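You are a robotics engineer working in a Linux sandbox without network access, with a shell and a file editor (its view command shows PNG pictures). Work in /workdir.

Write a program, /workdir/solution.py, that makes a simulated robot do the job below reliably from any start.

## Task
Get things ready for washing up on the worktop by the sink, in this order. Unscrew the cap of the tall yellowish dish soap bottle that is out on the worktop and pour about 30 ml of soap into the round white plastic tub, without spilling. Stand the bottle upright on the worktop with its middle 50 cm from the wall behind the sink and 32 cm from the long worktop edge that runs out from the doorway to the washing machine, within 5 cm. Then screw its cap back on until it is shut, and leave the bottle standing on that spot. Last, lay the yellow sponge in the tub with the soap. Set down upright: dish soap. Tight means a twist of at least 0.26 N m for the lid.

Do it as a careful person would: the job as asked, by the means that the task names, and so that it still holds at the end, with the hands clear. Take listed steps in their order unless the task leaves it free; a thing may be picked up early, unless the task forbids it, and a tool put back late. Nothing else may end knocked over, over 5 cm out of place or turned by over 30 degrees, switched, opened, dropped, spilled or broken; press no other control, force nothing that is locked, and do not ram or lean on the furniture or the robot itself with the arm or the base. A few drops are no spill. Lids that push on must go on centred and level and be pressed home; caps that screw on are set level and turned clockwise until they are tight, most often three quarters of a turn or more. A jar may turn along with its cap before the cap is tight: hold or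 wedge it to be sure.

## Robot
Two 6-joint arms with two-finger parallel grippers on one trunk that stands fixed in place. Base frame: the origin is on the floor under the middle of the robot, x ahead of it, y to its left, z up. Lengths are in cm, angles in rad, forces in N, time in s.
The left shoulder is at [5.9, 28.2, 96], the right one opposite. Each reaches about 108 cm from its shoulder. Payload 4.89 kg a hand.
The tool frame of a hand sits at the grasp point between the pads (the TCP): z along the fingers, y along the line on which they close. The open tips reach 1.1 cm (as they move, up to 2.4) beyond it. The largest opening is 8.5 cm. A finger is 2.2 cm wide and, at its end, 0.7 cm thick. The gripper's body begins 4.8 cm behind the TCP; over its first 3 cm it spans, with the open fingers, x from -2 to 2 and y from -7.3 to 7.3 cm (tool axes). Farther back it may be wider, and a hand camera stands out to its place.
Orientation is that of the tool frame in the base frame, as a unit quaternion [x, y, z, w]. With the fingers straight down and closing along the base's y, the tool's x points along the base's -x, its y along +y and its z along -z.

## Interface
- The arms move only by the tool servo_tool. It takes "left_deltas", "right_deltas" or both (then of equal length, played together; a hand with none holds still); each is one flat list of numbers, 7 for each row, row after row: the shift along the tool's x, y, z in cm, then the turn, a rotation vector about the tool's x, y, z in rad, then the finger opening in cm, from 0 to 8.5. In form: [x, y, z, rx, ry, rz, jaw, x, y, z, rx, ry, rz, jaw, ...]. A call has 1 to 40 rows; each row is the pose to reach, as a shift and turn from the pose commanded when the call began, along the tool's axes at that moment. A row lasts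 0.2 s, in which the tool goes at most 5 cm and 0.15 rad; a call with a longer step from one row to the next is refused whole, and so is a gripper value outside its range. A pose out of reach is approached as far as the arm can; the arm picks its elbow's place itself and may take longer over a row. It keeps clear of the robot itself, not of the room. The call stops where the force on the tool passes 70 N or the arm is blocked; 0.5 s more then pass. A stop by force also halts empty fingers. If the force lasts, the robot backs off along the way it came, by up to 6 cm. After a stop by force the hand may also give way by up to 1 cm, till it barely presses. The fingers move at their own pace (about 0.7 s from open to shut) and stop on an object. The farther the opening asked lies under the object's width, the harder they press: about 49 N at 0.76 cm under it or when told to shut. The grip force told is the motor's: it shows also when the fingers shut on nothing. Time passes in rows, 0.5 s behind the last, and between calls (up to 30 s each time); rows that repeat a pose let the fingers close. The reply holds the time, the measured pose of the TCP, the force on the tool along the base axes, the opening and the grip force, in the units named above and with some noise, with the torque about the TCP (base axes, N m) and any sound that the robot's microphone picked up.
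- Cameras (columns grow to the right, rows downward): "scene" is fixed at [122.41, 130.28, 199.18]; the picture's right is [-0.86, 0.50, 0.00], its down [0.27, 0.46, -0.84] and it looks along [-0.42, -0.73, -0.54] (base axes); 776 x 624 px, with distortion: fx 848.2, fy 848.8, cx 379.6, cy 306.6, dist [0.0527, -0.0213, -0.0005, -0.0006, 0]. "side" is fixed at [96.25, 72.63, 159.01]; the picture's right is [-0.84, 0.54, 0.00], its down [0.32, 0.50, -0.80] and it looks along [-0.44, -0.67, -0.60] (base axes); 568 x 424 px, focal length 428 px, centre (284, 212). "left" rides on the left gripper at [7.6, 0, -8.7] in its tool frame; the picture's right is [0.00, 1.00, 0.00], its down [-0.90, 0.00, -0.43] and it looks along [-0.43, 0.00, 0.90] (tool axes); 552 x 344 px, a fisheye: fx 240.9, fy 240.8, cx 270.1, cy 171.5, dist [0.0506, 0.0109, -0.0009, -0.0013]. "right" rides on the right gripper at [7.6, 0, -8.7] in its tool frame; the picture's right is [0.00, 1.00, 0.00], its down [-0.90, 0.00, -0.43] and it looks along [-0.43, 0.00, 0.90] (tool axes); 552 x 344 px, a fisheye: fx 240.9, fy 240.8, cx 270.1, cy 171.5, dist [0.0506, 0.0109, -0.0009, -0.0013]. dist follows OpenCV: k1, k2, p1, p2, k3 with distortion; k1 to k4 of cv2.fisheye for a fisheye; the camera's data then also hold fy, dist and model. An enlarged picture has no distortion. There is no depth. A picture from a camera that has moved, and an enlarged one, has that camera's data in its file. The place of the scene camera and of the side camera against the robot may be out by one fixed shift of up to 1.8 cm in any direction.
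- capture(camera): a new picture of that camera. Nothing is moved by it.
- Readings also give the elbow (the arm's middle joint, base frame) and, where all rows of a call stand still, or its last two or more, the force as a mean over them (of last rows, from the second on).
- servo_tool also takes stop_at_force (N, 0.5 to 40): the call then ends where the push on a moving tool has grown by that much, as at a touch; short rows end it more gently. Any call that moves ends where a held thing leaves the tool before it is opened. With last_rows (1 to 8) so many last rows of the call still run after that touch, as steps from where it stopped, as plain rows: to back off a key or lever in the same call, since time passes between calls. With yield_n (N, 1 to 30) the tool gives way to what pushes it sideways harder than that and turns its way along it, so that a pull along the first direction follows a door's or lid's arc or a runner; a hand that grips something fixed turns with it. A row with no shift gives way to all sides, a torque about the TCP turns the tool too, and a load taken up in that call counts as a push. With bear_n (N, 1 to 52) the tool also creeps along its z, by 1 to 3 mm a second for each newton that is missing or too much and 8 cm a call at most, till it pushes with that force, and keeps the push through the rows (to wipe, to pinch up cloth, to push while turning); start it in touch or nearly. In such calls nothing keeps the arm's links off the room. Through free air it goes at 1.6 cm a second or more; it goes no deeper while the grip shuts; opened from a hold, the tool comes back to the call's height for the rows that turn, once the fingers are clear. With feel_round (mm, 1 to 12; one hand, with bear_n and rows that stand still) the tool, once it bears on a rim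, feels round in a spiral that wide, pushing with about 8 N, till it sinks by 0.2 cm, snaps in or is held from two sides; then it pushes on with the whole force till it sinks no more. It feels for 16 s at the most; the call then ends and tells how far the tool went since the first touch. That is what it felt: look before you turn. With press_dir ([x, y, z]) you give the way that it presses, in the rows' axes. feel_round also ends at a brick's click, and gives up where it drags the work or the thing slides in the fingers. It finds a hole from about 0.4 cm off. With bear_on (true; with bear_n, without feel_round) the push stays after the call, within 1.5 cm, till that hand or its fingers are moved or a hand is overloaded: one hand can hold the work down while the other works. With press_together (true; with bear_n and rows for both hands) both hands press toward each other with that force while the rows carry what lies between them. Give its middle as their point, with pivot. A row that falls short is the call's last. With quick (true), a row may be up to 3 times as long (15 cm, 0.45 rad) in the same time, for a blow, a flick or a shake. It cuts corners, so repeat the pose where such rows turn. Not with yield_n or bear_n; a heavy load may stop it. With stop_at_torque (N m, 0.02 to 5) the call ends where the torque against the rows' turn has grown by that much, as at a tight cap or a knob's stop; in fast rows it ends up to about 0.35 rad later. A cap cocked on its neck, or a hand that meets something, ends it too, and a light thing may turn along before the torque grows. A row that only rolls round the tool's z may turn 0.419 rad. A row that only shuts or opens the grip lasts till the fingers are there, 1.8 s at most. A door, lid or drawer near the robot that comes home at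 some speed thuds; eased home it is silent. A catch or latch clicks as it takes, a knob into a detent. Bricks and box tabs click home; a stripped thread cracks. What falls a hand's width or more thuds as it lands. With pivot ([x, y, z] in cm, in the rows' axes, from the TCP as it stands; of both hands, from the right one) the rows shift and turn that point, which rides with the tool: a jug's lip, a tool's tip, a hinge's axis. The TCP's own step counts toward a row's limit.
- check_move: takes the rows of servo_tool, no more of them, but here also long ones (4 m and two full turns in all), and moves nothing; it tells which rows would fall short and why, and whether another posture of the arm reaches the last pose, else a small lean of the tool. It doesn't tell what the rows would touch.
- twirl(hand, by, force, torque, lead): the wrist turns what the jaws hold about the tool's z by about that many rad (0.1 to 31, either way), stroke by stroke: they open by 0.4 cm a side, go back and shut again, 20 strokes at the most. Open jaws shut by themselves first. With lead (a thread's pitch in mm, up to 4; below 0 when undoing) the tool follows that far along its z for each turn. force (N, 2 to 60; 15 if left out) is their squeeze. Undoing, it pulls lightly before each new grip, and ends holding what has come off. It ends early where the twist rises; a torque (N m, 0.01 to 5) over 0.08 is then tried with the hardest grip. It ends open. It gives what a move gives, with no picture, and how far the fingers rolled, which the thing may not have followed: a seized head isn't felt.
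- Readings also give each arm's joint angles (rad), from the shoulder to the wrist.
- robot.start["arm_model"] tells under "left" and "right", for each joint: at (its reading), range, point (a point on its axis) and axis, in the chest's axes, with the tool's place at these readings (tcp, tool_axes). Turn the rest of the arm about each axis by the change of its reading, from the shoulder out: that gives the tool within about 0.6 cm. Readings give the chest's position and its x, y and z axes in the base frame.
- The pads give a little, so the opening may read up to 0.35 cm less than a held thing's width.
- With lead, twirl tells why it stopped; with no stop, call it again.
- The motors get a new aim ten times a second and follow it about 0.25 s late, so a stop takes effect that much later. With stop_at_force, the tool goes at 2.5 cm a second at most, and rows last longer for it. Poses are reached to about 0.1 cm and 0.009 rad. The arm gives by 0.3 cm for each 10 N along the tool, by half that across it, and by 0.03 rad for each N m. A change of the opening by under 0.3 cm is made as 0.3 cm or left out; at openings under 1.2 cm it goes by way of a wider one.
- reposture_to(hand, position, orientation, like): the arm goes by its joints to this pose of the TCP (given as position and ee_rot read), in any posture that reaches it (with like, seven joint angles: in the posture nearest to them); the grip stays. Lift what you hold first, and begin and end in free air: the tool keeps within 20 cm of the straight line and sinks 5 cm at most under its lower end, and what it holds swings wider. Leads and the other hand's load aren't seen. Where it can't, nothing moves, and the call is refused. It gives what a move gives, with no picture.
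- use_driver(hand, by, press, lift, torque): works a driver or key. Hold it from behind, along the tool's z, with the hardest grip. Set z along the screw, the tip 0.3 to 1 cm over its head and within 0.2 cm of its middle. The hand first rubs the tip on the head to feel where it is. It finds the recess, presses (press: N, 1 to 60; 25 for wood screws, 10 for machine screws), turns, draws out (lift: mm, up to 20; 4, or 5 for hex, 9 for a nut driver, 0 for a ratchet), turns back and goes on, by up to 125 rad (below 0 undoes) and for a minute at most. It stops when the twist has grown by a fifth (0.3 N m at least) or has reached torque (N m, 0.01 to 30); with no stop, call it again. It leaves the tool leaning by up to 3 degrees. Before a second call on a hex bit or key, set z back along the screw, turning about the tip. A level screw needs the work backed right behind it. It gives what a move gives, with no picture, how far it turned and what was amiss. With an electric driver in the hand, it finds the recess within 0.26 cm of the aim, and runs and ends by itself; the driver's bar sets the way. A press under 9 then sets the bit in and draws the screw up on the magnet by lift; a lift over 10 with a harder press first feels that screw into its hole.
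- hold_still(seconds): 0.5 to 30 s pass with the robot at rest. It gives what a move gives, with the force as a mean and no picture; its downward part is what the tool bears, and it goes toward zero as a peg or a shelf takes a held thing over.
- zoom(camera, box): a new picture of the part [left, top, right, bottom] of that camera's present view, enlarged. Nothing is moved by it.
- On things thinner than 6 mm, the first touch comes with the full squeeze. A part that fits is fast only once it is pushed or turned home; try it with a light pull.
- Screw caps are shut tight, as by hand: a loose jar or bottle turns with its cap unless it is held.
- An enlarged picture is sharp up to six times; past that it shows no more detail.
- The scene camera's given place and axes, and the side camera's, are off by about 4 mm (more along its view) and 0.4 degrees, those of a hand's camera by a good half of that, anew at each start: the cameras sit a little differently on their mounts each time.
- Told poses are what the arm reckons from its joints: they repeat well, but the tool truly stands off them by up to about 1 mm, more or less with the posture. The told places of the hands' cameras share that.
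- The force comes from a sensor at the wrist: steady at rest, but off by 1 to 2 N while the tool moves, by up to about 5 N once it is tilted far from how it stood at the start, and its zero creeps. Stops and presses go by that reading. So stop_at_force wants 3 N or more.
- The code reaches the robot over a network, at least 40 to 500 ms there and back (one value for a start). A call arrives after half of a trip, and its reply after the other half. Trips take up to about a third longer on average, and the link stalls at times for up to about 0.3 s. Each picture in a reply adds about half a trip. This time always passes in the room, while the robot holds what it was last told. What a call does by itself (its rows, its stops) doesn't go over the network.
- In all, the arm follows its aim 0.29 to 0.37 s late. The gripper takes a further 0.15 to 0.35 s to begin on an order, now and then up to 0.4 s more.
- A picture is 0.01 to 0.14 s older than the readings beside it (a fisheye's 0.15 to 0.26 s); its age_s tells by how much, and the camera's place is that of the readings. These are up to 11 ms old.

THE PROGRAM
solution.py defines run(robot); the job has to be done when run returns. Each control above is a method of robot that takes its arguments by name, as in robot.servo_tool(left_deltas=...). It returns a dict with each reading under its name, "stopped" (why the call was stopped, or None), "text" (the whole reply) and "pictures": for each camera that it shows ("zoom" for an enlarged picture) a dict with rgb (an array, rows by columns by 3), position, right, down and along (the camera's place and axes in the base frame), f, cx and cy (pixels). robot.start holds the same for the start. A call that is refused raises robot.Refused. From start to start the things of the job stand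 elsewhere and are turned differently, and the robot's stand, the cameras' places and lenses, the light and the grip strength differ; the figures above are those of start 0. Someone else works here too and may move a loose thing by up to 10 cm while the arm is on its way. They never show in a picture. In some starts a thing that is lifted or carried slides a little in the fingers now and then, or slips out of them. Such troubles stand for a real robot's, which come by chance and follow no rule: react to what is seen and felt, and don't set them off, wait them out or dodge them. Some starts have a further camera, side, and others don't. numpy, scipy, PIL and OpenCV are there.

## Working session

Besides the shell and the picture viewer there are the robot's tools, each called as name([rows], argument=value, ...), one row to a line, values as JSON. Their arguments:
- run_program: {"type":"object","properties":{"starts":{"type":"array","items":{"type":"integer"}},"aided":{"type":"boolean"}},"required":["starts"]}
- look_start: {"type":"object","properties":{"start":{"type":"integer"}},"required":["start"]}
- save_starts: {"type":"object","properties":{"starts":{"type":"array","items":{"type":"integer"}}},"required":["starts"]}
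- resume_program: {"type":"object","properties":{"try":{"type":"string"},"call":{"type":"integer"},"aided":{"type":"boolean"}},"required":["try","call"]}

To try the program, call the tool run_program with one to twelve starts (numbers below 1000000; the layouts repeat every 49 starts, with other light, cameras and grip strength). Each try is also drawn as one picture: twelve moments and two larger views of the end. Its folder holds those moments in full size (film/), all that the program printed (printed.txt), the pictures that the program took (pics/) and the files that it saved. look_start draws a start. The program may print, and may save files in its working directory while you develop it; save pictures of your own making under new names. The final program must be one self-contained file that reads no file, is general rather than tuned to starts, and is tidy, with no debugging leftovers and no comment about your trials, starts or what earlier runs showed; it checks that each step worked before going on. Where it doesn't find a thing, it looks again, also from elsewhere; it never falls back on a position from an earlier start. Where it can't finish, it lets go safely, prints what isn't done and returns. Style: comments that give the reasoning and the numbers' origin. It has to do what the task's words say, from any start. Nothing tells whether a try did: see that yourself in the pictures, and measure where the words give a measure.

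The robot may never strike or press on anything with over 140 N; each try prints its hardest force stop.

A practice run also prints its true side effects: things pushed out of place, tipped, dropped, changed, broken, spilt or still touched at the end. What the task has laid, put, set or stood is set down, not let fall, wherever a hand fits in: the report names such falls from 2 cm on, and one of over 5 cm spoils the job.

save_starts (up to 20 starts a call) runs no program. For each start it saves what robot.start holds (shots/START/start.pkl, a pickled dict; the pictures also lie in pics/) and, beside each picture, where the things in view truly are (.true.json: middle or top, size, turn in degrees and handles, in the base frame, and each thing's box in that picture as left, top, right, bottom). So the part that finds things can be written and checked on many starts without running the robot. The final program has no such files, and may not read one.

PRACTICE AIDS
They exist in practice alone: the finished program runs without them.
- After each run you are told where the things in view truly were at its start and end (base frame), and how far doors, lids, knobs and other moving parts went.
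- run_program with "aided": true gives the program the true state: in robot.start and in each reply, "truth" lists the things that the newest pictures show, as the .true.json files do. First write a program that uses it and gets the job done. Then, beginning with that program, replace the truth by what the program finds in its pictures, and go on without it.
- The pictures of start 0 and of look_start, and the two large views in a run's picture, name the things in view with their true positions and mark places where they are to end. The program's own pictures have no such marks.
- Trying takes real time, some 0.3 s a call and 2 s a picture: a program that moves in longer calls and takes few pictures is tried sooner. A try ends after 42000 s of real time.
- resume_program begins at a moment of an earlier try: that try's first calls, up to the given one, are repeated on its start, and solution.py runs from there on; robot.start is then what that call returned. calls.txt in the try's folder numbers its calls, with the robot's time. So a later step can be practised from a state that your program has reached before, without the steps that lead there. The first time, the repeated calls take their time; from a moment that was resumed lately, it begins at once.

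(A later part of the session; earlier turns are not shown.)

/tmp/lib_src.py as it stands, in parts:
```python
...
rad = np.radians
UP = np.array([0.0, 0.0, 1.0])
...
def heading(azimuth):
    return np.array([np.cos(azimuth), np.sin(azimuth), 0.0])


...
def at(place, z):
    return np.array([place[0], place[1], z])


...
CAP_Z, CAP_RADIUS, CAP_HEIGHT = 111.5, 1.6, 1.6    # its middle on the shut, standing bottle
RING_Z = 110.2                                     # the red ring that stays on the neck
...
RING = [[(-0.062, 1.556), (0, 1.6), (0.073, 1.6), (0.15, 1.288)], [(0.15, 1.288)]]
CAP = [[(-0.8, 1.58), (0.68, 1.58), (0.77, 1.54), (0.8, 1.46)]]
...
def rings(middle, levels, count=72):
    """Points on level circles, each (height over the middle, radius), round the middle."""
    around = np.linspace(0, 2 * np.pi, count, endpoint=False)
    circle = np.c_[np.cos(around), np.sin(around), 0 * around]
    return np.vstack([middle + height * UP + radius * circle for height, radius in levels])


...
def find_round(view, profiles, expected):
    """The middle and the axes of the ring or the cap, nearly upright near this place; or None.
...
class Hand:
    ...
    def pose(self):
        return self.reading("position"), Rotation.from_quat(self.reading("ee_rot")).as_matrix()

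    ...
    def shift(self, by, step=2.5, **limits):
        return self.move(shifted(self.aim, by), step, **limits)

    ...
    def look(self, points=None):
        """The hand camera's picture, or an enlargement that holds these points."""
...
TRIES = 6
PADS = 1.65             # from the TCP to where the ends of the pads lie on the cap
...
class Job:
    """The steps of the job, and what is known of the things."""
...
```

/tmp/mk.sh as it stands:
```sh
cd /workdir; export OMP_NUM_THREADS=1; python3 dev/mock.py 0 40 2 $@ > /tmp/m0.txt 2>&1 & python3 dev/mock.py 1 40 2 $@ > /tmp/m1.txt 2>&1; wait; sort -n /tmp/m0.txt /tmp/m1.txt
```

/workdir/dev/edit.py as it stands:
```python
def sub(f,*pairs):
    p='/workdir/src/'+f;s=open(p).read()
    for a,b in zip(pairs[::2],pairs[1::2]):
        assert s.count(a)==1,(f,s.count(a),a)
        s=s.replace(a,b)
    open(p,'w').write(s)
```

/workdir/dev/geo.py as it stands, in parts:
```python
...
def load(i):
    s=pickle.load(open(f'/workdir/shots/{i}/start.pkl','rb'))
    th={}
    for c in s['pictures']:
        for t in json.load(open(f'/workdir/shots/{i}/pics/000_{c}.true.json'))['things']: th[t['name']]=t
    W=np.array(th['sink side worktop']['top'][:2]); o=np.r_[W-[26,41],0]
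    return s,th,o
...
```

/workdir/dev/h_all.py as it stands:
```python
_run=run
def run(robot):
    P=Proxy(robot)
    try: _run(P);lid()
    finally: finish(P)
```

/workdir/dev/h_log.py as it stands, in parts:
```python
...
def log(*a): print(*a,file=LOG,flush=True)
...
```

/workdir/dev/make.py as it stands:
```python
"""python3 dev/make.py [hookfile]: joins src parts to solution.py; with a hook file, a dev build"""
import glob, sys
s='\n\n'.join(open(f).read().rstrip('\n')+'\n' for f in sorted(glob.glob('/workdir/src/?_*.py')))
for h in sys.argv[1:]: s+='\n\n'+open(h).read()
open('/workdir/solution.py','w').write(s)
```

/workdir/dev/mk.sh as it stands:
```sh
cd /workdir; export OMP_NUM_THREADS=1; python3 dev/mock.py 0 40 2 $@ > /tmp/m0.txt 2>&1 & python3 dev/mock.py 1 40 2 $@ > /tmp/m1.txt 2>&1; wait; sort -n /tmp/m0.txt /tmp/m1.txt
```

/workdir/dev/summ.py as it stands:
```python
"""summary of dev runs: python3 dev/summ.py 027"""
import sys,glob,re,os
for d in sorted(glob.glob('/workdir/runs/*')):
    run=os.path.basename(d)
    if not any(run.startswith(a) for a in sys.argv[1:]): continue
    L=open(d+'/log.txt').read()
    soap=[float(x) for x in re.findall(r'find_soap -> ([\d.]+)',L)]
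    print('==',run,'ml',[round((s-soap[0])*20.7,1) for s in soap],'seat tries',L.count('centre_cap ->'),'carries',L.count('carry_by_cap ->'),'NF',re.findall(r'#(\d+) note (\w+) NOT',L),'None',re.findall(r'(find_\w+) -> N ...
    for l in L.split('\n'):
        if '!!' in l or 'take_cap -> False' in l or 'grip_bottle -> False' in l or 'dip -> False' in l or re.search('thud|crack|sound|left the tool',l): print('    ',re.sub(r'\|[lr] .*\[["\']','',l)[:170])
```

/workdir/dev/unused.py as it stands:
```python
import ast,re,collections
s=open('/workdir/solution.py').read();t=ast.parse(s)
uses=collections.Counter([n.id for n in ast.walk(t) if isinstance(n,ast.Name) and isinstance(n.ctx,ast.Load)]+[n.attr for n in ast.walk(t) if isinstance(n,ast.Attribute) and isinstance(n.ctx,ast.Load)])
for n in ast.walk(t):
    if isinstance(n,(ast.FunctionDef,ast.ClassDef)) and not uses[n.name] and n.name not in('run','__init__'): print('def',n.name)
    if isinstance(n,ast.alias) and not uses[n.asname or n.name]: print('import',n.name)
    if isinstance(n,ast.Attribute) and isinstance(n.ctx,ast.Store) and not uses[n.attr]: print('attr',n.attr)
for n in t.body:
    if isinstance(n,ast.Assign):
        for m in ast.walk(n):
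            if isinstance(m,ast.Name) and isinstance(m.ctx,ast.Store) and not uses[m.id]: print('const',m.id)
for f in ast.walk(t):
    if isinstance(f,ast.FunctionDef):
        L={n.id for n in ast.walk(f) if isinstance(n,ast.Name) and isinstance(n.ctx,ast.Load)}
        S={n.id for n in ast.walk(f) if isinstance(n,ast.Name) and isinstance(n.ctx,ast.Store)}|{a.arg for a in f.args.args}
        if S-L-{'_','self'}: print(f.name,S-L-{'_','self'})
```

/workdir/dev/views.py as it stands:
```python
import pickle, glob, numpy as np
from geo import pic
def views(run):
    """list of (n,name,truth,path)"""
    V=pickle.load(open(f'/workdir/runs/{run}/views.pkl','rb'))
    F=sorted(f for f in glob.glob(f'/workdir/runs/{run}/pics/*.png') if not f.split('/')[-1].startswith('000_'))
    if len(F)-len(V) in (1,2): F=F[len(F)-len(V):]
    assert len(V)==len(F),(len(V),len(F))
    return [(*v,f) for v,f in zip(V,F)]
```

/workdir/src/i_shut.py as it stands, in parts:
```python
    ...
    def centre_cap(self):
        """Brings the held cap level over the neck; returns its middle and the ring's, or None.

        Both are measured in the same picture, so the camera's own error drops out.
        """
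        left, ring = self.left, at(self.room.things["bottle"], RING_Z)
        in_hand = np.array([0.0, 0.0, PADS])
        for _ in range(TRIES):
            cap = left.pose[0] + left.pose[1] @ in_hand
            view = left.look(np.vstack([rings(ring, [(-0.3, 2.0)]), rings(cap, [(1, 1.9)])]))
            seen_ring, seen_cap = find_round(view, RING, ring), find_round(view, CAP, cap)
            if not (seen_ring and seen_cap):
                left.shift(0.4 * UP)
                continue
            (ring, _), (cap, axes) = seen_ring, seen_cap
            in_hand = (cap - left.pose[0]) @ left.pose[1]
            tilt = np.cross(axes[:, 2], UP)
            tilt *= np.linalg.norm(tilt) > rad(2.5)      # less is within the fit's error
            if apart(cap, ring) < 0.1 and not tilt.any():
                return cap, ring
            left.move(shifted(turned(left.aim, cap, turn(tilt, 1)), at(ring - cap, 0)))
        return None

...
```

View /tmp/m.png

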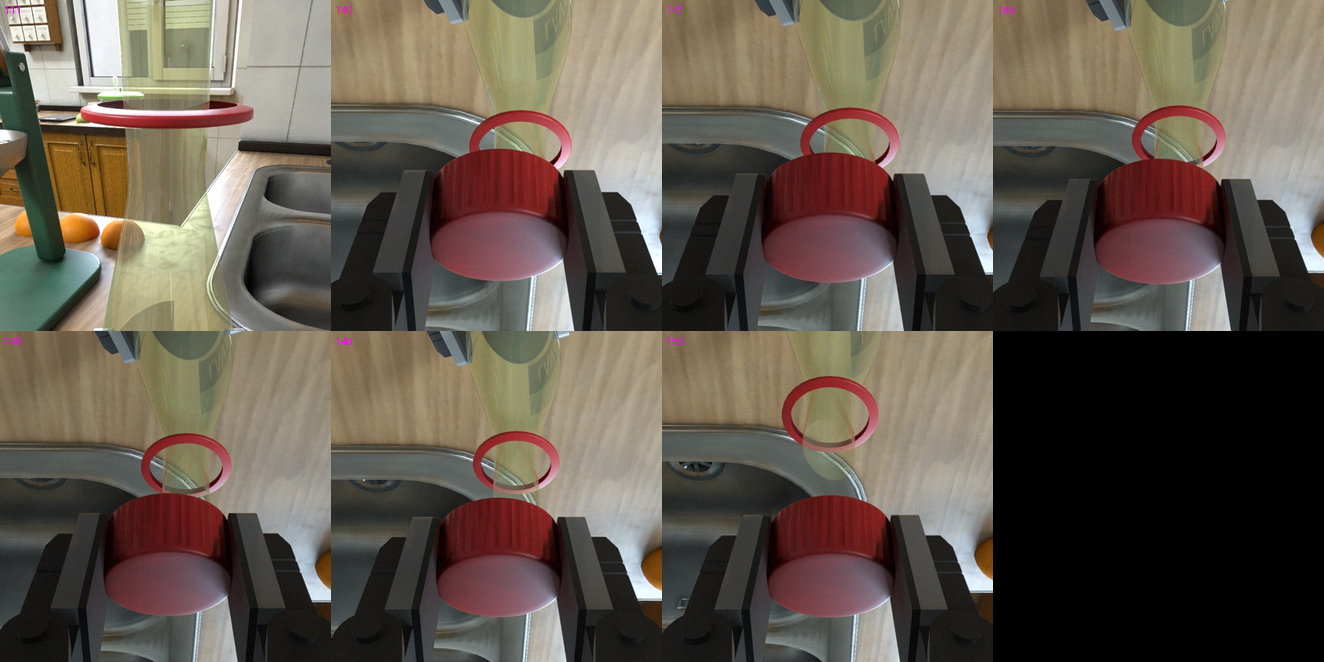

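```bash
cd /workdir && cat > dev/t_inhand.py <<'E'
import sys,re,glob,os,json; sys.path.insert(0,'/workdir/dev')
import numpy as np
from views import views
np.set_printoptions(precision=2,suppress=True,linewidth=200)
for d in sorted(glob.glob('/workdir/runs/0*')):
    r=os.path.basename(d)
    if r<'038' or r.startswith('040'): continue
    L=open(d+'/log.txt').read();V={v[0]:v[3] for v in views(r)};out=[]
    for m in re.finditer(r'find_round -> \[(.*?)\] \[(.*?)\]\n#(\d+) \S+ see_bottle',L):
        tcp=np.array(re.findall(r'\|r \[(.*?)\]',L[:m.start()])[-1].split(','),float)
        eye=np.array(json.load(open(V[int(m[3])].replace('.png','.json')))['position'])
        e=eye-tcp;h=-e[:2]/np.linalg.norm(e[:2]);pitch=np.arctan2(e[2],np.linalg.norm(e[:2]))-np.arctan2(7.6,8.7)-np.radians(8)
        ring=np.array(m[1].split(),float)-tcp;a,z=ring[:2]@h,ring[2];c,s=np.cos(pitch),np.sin(pitch)
        lean=np.array(m[2].split(),float)@h-np.degrees(pitch)
        out.append(f'{a*c-z*s:5.2f} {z*c+a*s-7.9:5.2f} {lean:4.1f}')
    print(r[:3],r[9:],' | '.join(out))
E
python3 dev/t_inhand.py
```

```text
038 359 -0.06  0.12  0.5 | -0.19  0.10 -0.1 | -0.26  0.15 -0.6 | -0.29  0.10 -0.4
038 360 -0.29 -0.07 -1.1 | -0.31 -0.09 -0.8 | -0.32 -0.06 -0.9 | -0.32 -0.07 -0.9
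038 362 -0.22 -0.01 -1.4 | -0.22 -0.00 -1.3 | -0.22  0.01 -1.5 | -0.21 -0.00 -1.4
038 367  0.48 -0.13  0.6 |  0.47 -0.14  0.6 |  0.47 -0.11  0.4 |  0.48 -0.12  0.5
038 369 -0.65  0.61 -0.2 | -0.37  0.63 -0.5 | -0.08  0.65 -0.7 | -0.67  0.64 -0.3
038 371  0.19 -0.56  0.7 | -0.33 -0.81 -0.7 | -0.61 -1.22 -1.9 | -0.60 -1.23 -1.9
038 373 -0.24 -0.47 -0.9 | -0.23 -0.49 -0.8 | -0.24 -0.47 -0.8 | -0.23 -0.45 -0.9
038 374  0.10  0.08  0.5 |  0.09  0.06  0.6 |  0.10  0.07  0.6 | -0.07  0.01 -0.0
038 375  1.03 -0.17  1.1 |  1.06 -0.16  1.1 |  1.05 -0.16  1.1 |  1.06 -0.20  1.2
038 376 -0.01  0.24  0.6 | -0.02  0.28  0.3 | -0.24  0.24 -0.2 | -0.28  0.26 -0.3
038 377 -0.02 -0.30 -0.3 | -0.62 -0.50 -2.2 | -0.61 -0.50 -2.3 | -0.60 -0.51 -2.3
038 378  0.00  0.02  0.6 | -0.04  0.05  0.6 | -0.04  0.02  0.8 | -0.01  0.02  0.7
039 396  0.40  0.30 -0.3 |  0.41  0.30 -0.1 | -0.19  0.38 -1.3 | -0.18  0.38 -1.4
039 400 -0.17  0.05 -0.3 | -0.40  0.09 -1.4 | -0.42  0.10 -1.4 | -0.41  0.10 -1.2
039 405  0.51  0.05  0.1 |  0.45  0.09  0.1 |  0.46  0.11 -0.0 |  0.48  0.11 -0.1
039 408  0.24 -0.10 -0.0 |  0.24 -0.11  0.0 |  0.26 -0.10 -0.1 |  0.21 -0.10  0.0
039 409 -0.03  0.10  0.5 | -0.81 -0.41 -1.8 | -0.79 -0.40 -2.0 | -0.80 -0.40 -1.9
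039 419 -0.13  0.06  0.2 | -0.12  0.07  0.1 | -0.13  0.09  0.0 | -0.24  0.13 -1.8
039 420 -0.54 -0.22 -0.6 | -0.53 -0.24 -0.3 | -0.54 -0.24 -0.4 | -0.51 -0.22 -0.6
039 421  0.34  0.28  0.4 |  0.32  0.25  0.6 |  0.30  0.25  2.0 |  0.36  0.29  0.4 |  0.38  0.25  2.0
039 422 -0.00  0.00  1.0 |  0.03 -0.03  1.1 |  0.02 -0.03  1.1 |  0.04 -0.03  0.8
039 423  0.38 -0.14  1.0 |  0.19 -0.13  0.7 |  0.21 -0.15  0.6 |  0.17 -0.15  0.6
039 429 -0.25  0.24  2.8 | -0.24  0.23  3.0 | -0.23  0.22  2.9 | -0.31  0.24  2.9
039 452 -0.07  0.18 -0.2 | -0.08  0.17 -0.1 | -0.09  0.21 -0.3 | -0.07  0.20 -1.0
041 369 -0.47 -0.74  0.8 | -0.46 -0.76  0.7 | -0.65 -0.90  0.3 | -0.64 -0.90  0.2 | -0.62 -0.93  0.4
041 419 -0.14  0.09  0.3 | -0.14  0.09  0.4 | -0.15  0.10  0.3 | -0.15  0.07  0.4 | -0.13  0.09 -0.6
041 421  0.31  0.35 -0.0 |  0.32  0.32  0.1 |  0.44  0.29  1.7 |  0.42  0.33 -0.1 |  0.30  0.34  0.1 |  0.33  0.33  0.1 |  0.28  0.34  0.0 |  0.32  0.33  1.5
041 429 -0.33  0.29  1.7 | -0.56  0.28  2.0 | -0.34  0.27  2.0 | -0.26  0.28  1.6 | -0.35  0.27  1.6 | -0.33  0.26  2.7 | -0.37  0.27  1.8 | -0.35  0.26  1.9
041 490 -0.18  0.10  0.3 | -0.16  0.09  0.5 | -0.14  0.08  0.4 | -0.16  0.07  0.5 | -0.15  0.10  0.3 | -0.17  0.08  0.5 | -0.15  0.09  0.4
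041 493  0.21 -0.47  0.9 |  0.19 -0.48  1.0 |  0.23 -0.47  0.8 |  0.15 -0.47  1.1 |  0.21 -0.48  1.1
041 497  0.42  0.19  1.8 |  0.35  0.20  1.7 |  0.36  0.21  1.7 |  0.44  0.20  2.9 |  0.34  0.21  1.6 |  0.29  0.21  2.3
041 501  0.25 -0.03  0.5 |  0.24 -0.03  0.5 |  0.08 -0.11  0.2 |  0.14 -0.13  0.1 |  0.13 -0.14  0.2
041 505  0.13 -0.02  0.9 |  0.11 -0.02  0.9 |  0.04 -0.02  0.7 | -0.34 -0.23 -0.5 | -0.36 -0.25 -0.4
041 513  0.02 -0.20  1.3 | -0.19 -0.27  0.6 | -0.21 -0.26  0.6 | -0.21 -0.25  0.6 | -0.21 -0.22  0.5
041 520  0.47 -0.36  0.7 |  0.50 -0.41  0.6 |  0.49 -0.37  0.6 |  0.49 -0.36  0.6 |  0.53 -0.44  0.8
041 526  0.48 -0.06  1.2 |  0.46 -0.04  1.2 |  0.47 -0.03  1.1 |  0.47 -0.06  1.3 |  0.47 -0.04  1.0
042 541 -0.15  0.29  2.4 | -0.13  0.31  1.2 | -0.10  0.31  1.3 | -0.14  0.29  2.0 | -0.10  0.29  1.2 | -0.14  0.31  2.0 | -0.15  0.33  1.1 | -0.16  0.32  2.0
042 544  0.39 -0.01  1.2 |  0.39 -0.03  1.3 |  0.39 -0.03  1.3 |  0.41 -0.02  1.3 |  0.20 -0.05  0.6
042 548 -0.20  0.06  1.5 | -0.18  0.07  1.6 | -0.20  0.10  1.4 | -0.20  0.08  1.5 | -0.26  0.08  1.6
042 551  0.10 -0.16  0.7 |  0.11 -0.19  1.0 |  0.10 -0.18  1.0 |  0.12 -0.16  0.8 |  0.09 -0.18  1.1 | -0.08 -0.19  0.6
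042 556 -0.21 -0.18  0.9 | -0.20 -0.20  1.0 | -0.20 -0.18  0.8 | -0.19 -0.18  0.7 | -0.21 -0.17  0.8
042 560 -0.25  0.31  0.1 | -0.19  0.29  0.2 | -0.42  0.30 -0.3 | -0.41  0.29 -0.4 | -0.42  0.29 -0.3
042 565 -0.15 -0.10  2.0 | -0.13 -0.11  1.8 | -0.14 -0.08  1.9 | -0.11 -0.12  2.1 | -0.12 -0.12  1.9
042 572 -0.07 -0.16  0.9 | -0.05 -0.15  0.6 | -0.06 -0.17  0.9 | -0.04 -0.17  0.7 | -0.04 -0.18  0.8
043 589 -0.26  0.13  0.3 | -0.26  0.14  0.3 | -0.28  0.15  0.4 | -0.40  0.13 -0.1 | -0.40  0.13 -0.1
043 592  0.22  0.02  0.0 |  0.25  0.01  0.0 |  0.27  0.02 -0.1 |  0.27 -0.00  0.0 |  0.28  0.02 -0.1
043 596 -0.55  0.63 -1.4 | -0.77  0.61  1.2 | -0.62  0.60  0.0 | -0.68  0.62 -0.0 | -0.34  0.60 -0.3 | -0.52  0.64 -1.3 | -0.36  0.61 -0.0
043 601 -0.16 -0.07  1.1 | -0.16 -0.05  0.9 | -0.14 -0.07  1.1 | -1.42 -0.35 -2.5 | -1.72 -0.82 -3.6
043 607  0.67  0.05  2.2 |  0.49 -0.04  1.6 |  0.38 -0.02  1.1 |  0.37 -0.02  1.2 |  0.28 -0.09  1.0
043 612 -0.31  0.15  0.5 | -0.32  0.14  0.6 | -0.50  0.13 -0.0 | -0.49  0.11 -0.0 | -0.51  0.13  0.0 | -0.50  0.12 -0.0 | -0.73  0.07  4.2
043 617  0.16 -0.03 -0.5 |  0.13 -0.02 -0.5 |  0.13 -0.02 -0.4 |  0.15 -0.03 -0.6 |  0.15 -0.05 -0.3
043 625  0.28 -0.06  1.0 |  0.31 -0.07  1.0 |  0.30 -0.05  1.1 |  0.25 -0.02  1.0 |  0.29 -0.04  0.9
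```

```bash
cd /workdir && cat > /tmp/e.py <<'E'
import sys; sys.path.insert(0,'/workdir/dev')
from edit import sub
sub('i_shut.py','''        Both are measured in the same picture, so the camera's own error drops out.
        """
        left, ring = self.left, at(self.room.things["bottle"], RING_Z)
        in_hand = np.array([0.0, 0.0, PADS])
        for _ in range(TRIES):
            cap = left.pose[0] + left.pose[1] @ in_hand
            view = left.look(np.vstack([rings(ring, [(-0.3, 2.0)]), rings(cap, [(1, 1.9)])]))
            seen_ring, seen_cap = find_round(view, RING, ring), find_round(view, CAP, cap)
            if not (seen_ring and seen_cap):
                left.shift(0.4 * UP)
                continue
            (ring, _), (cap, axes) = seen_ring, seen_cap
''','''        Both are measured in the same picture, so the camera's own error drops out. A bottle
        that was set down askew has rocked by up to 2.5 cm, so that its ring may lie outside
        the picture or behind the cap: the next look is then wider and from higher up.
        """
        left, ring = self.left, at(self.room.things["bottle"], RING_Z)
        in_hand, radius = np.array([0.0, 0.0, PADS]), 2.0
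        for _ in range(TRIES):
            cap = left.pose[0] + left.pose[1] @ in_hand
            view = left.look(np.vstack([rings(ring, [(-0.3, radius)]), rings(cap, [(1, 1.9)])]))
            seen_ring, seen_cap = find_round(view, RING, ring), find_round(view, CAP, cap)
            radius = 2.0 if seen_ring else 4.5
            if not (seen_ring and seen_cap):
                left.shift(0.8 * UP)
                continue
            (ring, _), (cap, axes) = seen_ring, seen_cap
            self.room.things["bottle"] = at(ring, CAP_Z)
''')
E
python3 /tmp/e.py
cat > dev/h_rock.py <<'E'
# dev only: the stood bottle is believed to be 2.4 cm from where it is
_stand=Job.stand_at_goal
def stand_at_goal(s):
    _stand(s)
    if not hasattr(s,'rocked'):
        s.rocked=True;k=int(round(s.room.corner[0]/5)+round(s.room.corner[1]/5))%4
        d=2.4*heading(rad([20,200,20,110][k]));s.room.things['bottle']=s.room.things['bottle']+d;log('ROCK',d)
Job.stand_at_goal=stand_at_goal
E
python3 - <<'E'
import sys; sys.path.insert(0,'/workdir/dev')
import geo
for i in range(12):
    o=geo.load(i)[2];print(i+637,o[:2],int(round(o[0]/5)+round(o[1]/5))%4)
E
python3 dev/make.py dev/h_log.py dev/h_rock.py dev/h_all.py
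```

```text
637 [ 48. -35.] 3
638 [ 48. -45.] 1
639 [ 53. -45.] 2
640 [ 48. -35.] 3
641 [ 53. -45.] 2
642 [ 43. -45.] 0
643 [ 48. -45.] 1
644 [ 43. -40.] 1
645 [ 53. -45.] 2
646 [ 43. -40.] 1
647 [ 48. -40.] 2
648 [ 48. -35.] 3
```

run_program(starts=[637,638,642,644,647])

```text
start 637: the program ran to its end; ended at 426 s after 173 calls; force stops 0; side effects: none; picture: runs/044_start637/film.png
truly, at the start (base frame, cm): dish soap middle [76.7, 33.0, 101.0], turned -43.0 degrees; food tub middle [64.0, 3.6, 93.5], turned -30.0 degrees; sink side worktop top [74.0, 6.0, 90.0], turned 180.0 degrees; sponge middle [65.0, -23.5, 93.0]; lid middle [76.7, 33.0, 111.5], turned -43.0 degrees
truly, at the end (base frame, cm): dish soap middle [79.8, 15.8, 101.0], turned 16.0 degrees; food tub middle [64.0, 3.8, 93.5], turned -29.0 degrees; sink side worktop top [74.0, 6.0, 90.0], turned 180.0 degrees; sponge middle [64.0, 3.8, 92.6]; cleaning cloth middle [63.6, -21.9, 90.7], its own corners [[73.4, -10.4, 90.4], [71.2, -16.2, 90.8], [61.8, -32.4, 90.2], [72.1, -31.2, 90.3]], 60% lying open
truly, parts that move: citrus press lever turns from 0 (shut) to 76 (open) degrees: -0 at the start, -0 to -0 on the way, -0 at the end; coffee mill crank turns from 0 (shut) to 360 (open) degrees: -0 at the start, -0 to -0 on the way, -0 at the end; coffee mill drawer slides from 0 (shut) to 75 (open) mm: -0 at the start, -0 to -0 on the way, -0 at the end; spray trigger turns from 0 (shut) to 20 (open) degrees: -0 at the start, -0 to -0 on the way, -0 at the end
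Done, with 29 ml poured.

start 638: the program ran to its end; ended at 440 s after 180 calls; force stops 0; side effects: none; picture: runs/044_start638/film.png
truly, at the start (base frame, cm): dish soap middle [72.4, 34.6, 101.0], turned -133.0 degrees; food tub middle [67.9, -11.4, 93.5], turned -88.0 degrees; sink side worktop top [74.0, -4.0, 90.0], turned -180.0 degrees; sponge middle [65.0, -33.5, 93.0]; lid middle [72.4, 34.6, 111.5], turned -133.0 degrees
truly, at the end (base frame, cm): dish soap middle [80.2, 4.7, 101.0], turned -162.0 degrees; food tub middle [67.9, -10.9, 93.5], turned -87.0 degrees; sink side worktop top [74.0, -4.0, 90.0], turned -180.0 degrees; sponge middle [67.9, -10.8, 92.7]; cleaning cloth middle [63.5, -31.9, 90.7], its own corners [[73.4, -20.6, 90.4], [71.0, -26.2, 90.8], [61.7, -42.3, 90.2], [71.9, -41.3, 90.3]], 60% lying open
truly, parts that move: coffee mill crank turns from 0 (shut) to 360 (open) degrees: -0 at the start, -0 to -0 on the way, -0 at the end; citrus press lever turns from 0 (shut) to 76 (open) degrees: -0 at the start, -0 to -0 on the way, -0 at the end; coffee mill drawer slides from 0 (shut) to 75 (open) mm: -0 at the start, -0 to -0 on the way, -0 at the end; spray trigger turns from 0 (shut) to 20 (open) degrees: -0 at the start, -0 to -0 on the way, -0 at the end
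Done, with 31 ml poured.

start 642: the program ran to its end; ended at 447 s after 174 calls; force stops 0; side effects: none; picture: runs/044_start642/film.png
truly, at the start (base frame, cm): dish soap middle [68.3, 32.7, 101.0], turned 10.0 degrees; food tub middle [67.3, -9.5, 93.5], turned 15.0 degrees; sink side worktop top [69.0, -4.0, 90.0], turned -180.0 degrees; sponge middle [60.0, -33.5, 93.0]; lid middle [68.3, 32.7, 111.5], turned 10.0 degrees
truly, at the end (base frame, cm): dish soap middle [74.9, 5.2, 101.0], turned 24.0 degrees; food tub middle [67.3, -9.3, 93.5], turned 16.0 degrees; sink side worktop top [69.0, -4.0, 90.0], turned -180.0 degrees; sponge middle [67.3, -9.3, 92.7]; cleaning cloth middle [58.4, -31.9, 90.7], its own corners [[68.4, -20.6, 90.4], [65.9, -26.2, 90.8], [56.5, -42.3, 90.2], [66.7, -41.3, 90.3]], 60% lying open; lid middle [74.9, 5.2, 111.6], turned 41.0 degrees
truly, parts that move: coffee mill crank turns from 0 (shut) to 360 (open) degrees: -0 at the start, -0 to -0 on the way, -0 at the end; citrus press lever turns from 0 (shut) to 76 (open) degrees: -0 at the start, -0 to -0 on the way, -0 at the end; coffee mill drawer slides from 0 (shut) to 75 (open) mm: -0 at the start, -0 to -0 on the way, -0 at the end; bread grater crank turns from 0 (shut) to 360 (open) degrees: -0 at the start, -0 to -0 on the way, -0 at the end; spray trigger turns from 0 (shut) to 20 (open) degrees: -0 at the start, -0 to -0 on the way, -0 at the end
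Done, with 30 ml poured.

start 644: the program ran to its end; ended at 459 s after 183 calls; force stops 0; side effects: none; picture: runs/044_start644/film.png
truly, at the start (base frame, cm): dish soap middle [69.4, 30.7, 101.0], turned 106.0 degrees; food tub middle [54.4, 0.7, 93.5], turned 6.0 degrees; sink side worktop top [69.0, 1.0, 90.0], turned 180.0 degrees; sponge middle [60.0, -28.5, 93.0]; lid middle [69.4, 30.7, 111.5], turned 106.0 degrees
truly, at the end (base frame, cm): dish soap middle [75.1, 10.5, 101.0], turned 19.0 degrees; food tub middle [54.5, 1.1, 93.5], turned 9.0 degrees; sink side worktop top [69.0, 1.0, 90.0], turned 180.0 degrees; sponge middle [54.5, 1.1, 92.7]; cleaning cloth middle [58.5, -26.9, 90.7], its own corners [[68.4, -15.6, 90.4], [66.1, -21.2, 90.8], [56.7, -37.4, 90.2], [66.9, -36.3, 90.3]], 60% lying open; full kitchen roll middle [74.2, -30.5, 100.7], turned 180.0 degrees; lid middle [75.1, 10.5, 111.6], turned 55.0 degrees
truly, parts that move: coffee mill crank turns from 0 (shut) to 360 (open) degrees: -0 at the start, -0 to -0 on the way, -0 at the end; citrus press lever turns from 0 (shut) to 76 (open) degrees: -0 at the start, -0 to -0 on the way, -0 at the end; coffee mill drawer slides from 0 (shut) to 75 (open) mm: -0 at the start, -0 to -0 on the way, -0 at the end; spray trigger turns from 0 (shut) to 20 (open) degrees: -0 at the start, -0 to -0 on the way, -0 at the end
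Done, with 30 ml poured.

start 647: the program ran to its end; ended at 422 s after 176 calls; force stops 0; side effects: none; picture: runs/044_start647/film.png
truly, at the start (base frame, cm): dish soap middle [78.5, 31.0, 101.0], turned -178.0 degrees; food tub middle [85.1, -10.0, 93.5], turned 23.0 degrees; sink side worktop top [74.0, 1.0, 90.0], turned -180.0 degrees; sponge middle [65.0, -28.5, 93.0]; lid middle [78.5, 31.0, 111.5], turned -178.0 degrees
truly, at the end (base frame, cm): dish soap middle [80.1, 10.1, 101.0], turned -156.0 degrees; food tub middle [84.7, -9.8, 93.5], turned 23.0 degrees; sink side worktop top [74.0, 1.0, 90.0], turned -180.0 degrees; sponge middle [84.7, -9.8, 93.4]; cleaning cloth middle [63.5, -26.9, 90.7], its own corners [[73.4, -15.6, 90.4], [71.0, -21.2, 90.8], [61.6, -37.3, 90.2], [71.8, -36.3, 90.3]], 60% lying open
truly, parts that move: coffee mill crank turns from 0 (shut) to 360 (open) degrees: -0 at the start, -0 to -0 on the way, -0 at the end; citrus press lever turns from 0 (shut) to 76 (open) degrees: -0 at the start, -0 to -0 on the way, -0 at the end; coffee mill drawer slides from 0 (shut) to 75 (open) mm: -0 at the start, -0 to -0 on the way, -0 at the end; bread grater crank turns from 0 (shut) to 360 (open) degrees: -0 at the start, -0 to -0 on the way, -0 at the end; spray trigger turns from 0 (shut) to 20 (open) degrees: -0 at the start, -0 to -0 on the way, -0 at the end
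Done, with 31 ml poured.
```

```bash
cd /workdir; python3 dev/summ.py 044 | cut -c1-260; for d in runs/044_*; do echo "== $d"; sed -n '/ROCK/,/seat_cap ->/p' $d/log.txt | grep -E "ROCK|find_round|seat_cap" | cut -c1-120; done
```

```text
== 044_start637 ml [0.0, -0.4, 18.6, 29.0] seat tries 1 carries 1 NF [] None [] tight ['True'] settle ['True']
== 044_start638 ml [0.0, 0.0, 19.5, 31.0] seat tries 1 carries 1 NF [] None ['find_round', 'find_round', 'find_round'] tight ['True'] settle ['True']
== 044_start642 ml [0.0, 0.8, 18.6, 30.6] seat tries 1 carries 1 NF [] None [] tight ['True'] settle ['True']
== 044_start644 ml [0.0, -1.2, 24.8, 24.4, 28.6] seat tries 1 carries 1 NF [] None ['find_round', 'find_round', 'find_round'] tight ['True'] settle ['True']
== 044_start647 ml [0.0, 0.0, 19.9, 31.5] seat tries 1 carries 1 NF [] None ['find_round'] tight ['True'] settle ['True']
== runs/044_start637
ROCK [-0.82  2.26  0.  ]
      find_round -> [ 80.17  15.77 110.27] [-0.  -1.1]
      find_round -> [ 79.3   18.13 114.25] [-0.2 -0.7]
      find_round -> [ 80.18  15.81 110.29] [-0.1 -1.2]
      find_round -> [ 80.22  15.81 114.17] [ 0.2 -0.3]
#113 271s seat_cap -> [ 80.23  15.85 111.8 ]
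== runs/044_start638
ROCK [-2.26 -0.82  0.  ]
      find_round -> None
      find_round -> [ 77.45   3.9  114.47] [-0.   1.9]
      find_round -> None
      find_round -> [ 77.45   3.91 115.25] [0.4 2.2]
      find_round -> None
      find_round -> [ 77.43   3.9  116.07] [0.3 2.4]
      find_round -> [ 80.09   4.97 110.57] [-1.2  0. ]
      find_round -> [ 77.42   3.9  116.86] [0.6 2.4]
      find_round -> [ 80.07   4.95 110.56] [-0.9 -0.1]
      find_round -> [ 80.1    4.97 116.81] [0.3 1.7]
#120 289s seat_cap -> [ 80.06   4.94 112.15]
== runs/044_start642
ROCK [2.26 0.82 0.  ]
      find_round -> [ 75.39   4.99 110.14] [-0.1 -1.1]
      find_round -> [ 77.36   5.81 114.01] [0.  1.5]
      find_round -> [ 75.35   4.96 110.17] [-0. -1.]
      find_round -> [ 75.35   5.04 114.07] [-0.2  1.4]
#114 293s seat_cap -> [ 75.33   5.   111.71]
== runs/044_start644
ROCK [-2.26 -0.82  0.  ]
      find_round -> None
      find_round -> [ 72.61   9.37 114.26] [-0.9  1.9]
      find_round -> None
      find_round -> [ 72.61   9.37 115.07] [-0.9  2. ]
      find_round -> None
      find_round -> [ 72.58   9.39 115.88] [-0.9  2.1]
      find_round -> [ 75.18  10.31 110.33] [-1.  -0.7]
      find_round -> [ 72.56   9.38 116.71] [-2.   1.7]
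      find_round -> [ 75.11  10.28 110.34] [-0.9 -0.4]
      find_round -> [ 75.17  10.35 116.69] [-0.3 -0.1]
#123 305s seat_cap -> [ 75.13  10.19 111.96]
== runs/044_start647
ROCK [2.26 0.82 0.  ]
      find_round -> None
      find_round -> [ 82.12  10.63 114.31] [-0.2  0.9]
      find_round -> [ 79.71   9.83 110.36] [-0.5  0. ]
      find_round -> [ 82.17  10.63 115.08] [-0.5 -0.2]
      find_round -> [ 79.67   9.82 110.4 ] [-0.3  0.2]
      find_round -> [ 79.67   9.82 115.15] [0.2 1.4]
#116 270s seat_cap -> [ 79.7    9.82 111.91]
```

```bash
cd /workdir && python3 dev/make.py && python3 dev/unused.py; awk 'length>100{print FILENAME": "FNR}' solution.py; wc -l solution.py; grep -nE "print\(|open\(|pickle|truth|dev only|\btrials?\b|\bstarts?\b [0-9]|\bruns?\b [0-9]|TODO|XXX" solution.py; grep -niE "#.*\b(start|try|tries|run|practice)\b" solution.py; python3 -m pyflakes solution.py 2>/dev/null; python3 -c "import runpy; print('run' in runpy.run_path('solution.py'))"; mkdir -p dev/bak/src_045 && cp src/*.py dev/bak/src_045/ && cp solution.py dev/bak/solution_045.py; md5sum solution.py; tail -25 solution.py; timeout 500 bash dev/mk.sh | grep -cE "Trouble|Error"
```

```text
1782 solution.py
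1780:            print(f"Stopped, since {trouble}. Not done: {undone}.")
1782:    print(f"Done, with {job.poured:.0f} ml poured.")
109:# Link lengths and joint ranges are those of robot.start["arm_model"].
783:            yield [start, (middle, midway), goal]       # where the start is too far out to rise
True
e2640f299985acdf2791af6369d6d148  solution.py

    def finish(self):
        self.keep_bottle()
        self.left.rest()


def run(robot):
    job = Job(robot)
    steps = [("find the things", job.survey),
             ("unscrew the cap", job.unscrew),
             ("pour 30 ml of soap", job.pour),
             ("stand the bottle on its spot", job.stand_at_goal),
             ("screw the cap on", job.shut),
             ("lay the sponge in the tub", job.lay_sponge),
             ("check the bottle's spot", job.finish)]
    for number, (_, step) in enumerate(steps):
        try:
            step()
        except Exception as trouble:        # whatever it is, the hands must not stay full
            if job.room:
                job.give_up()
            undone = ", ".join(name for name, _ in steps[number:])
            print(f"Stopped, since {trouble}. Not done: {undone}.")
            return
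    print(f"Done, with {job.poured:.0f} ml poured.")
0
```

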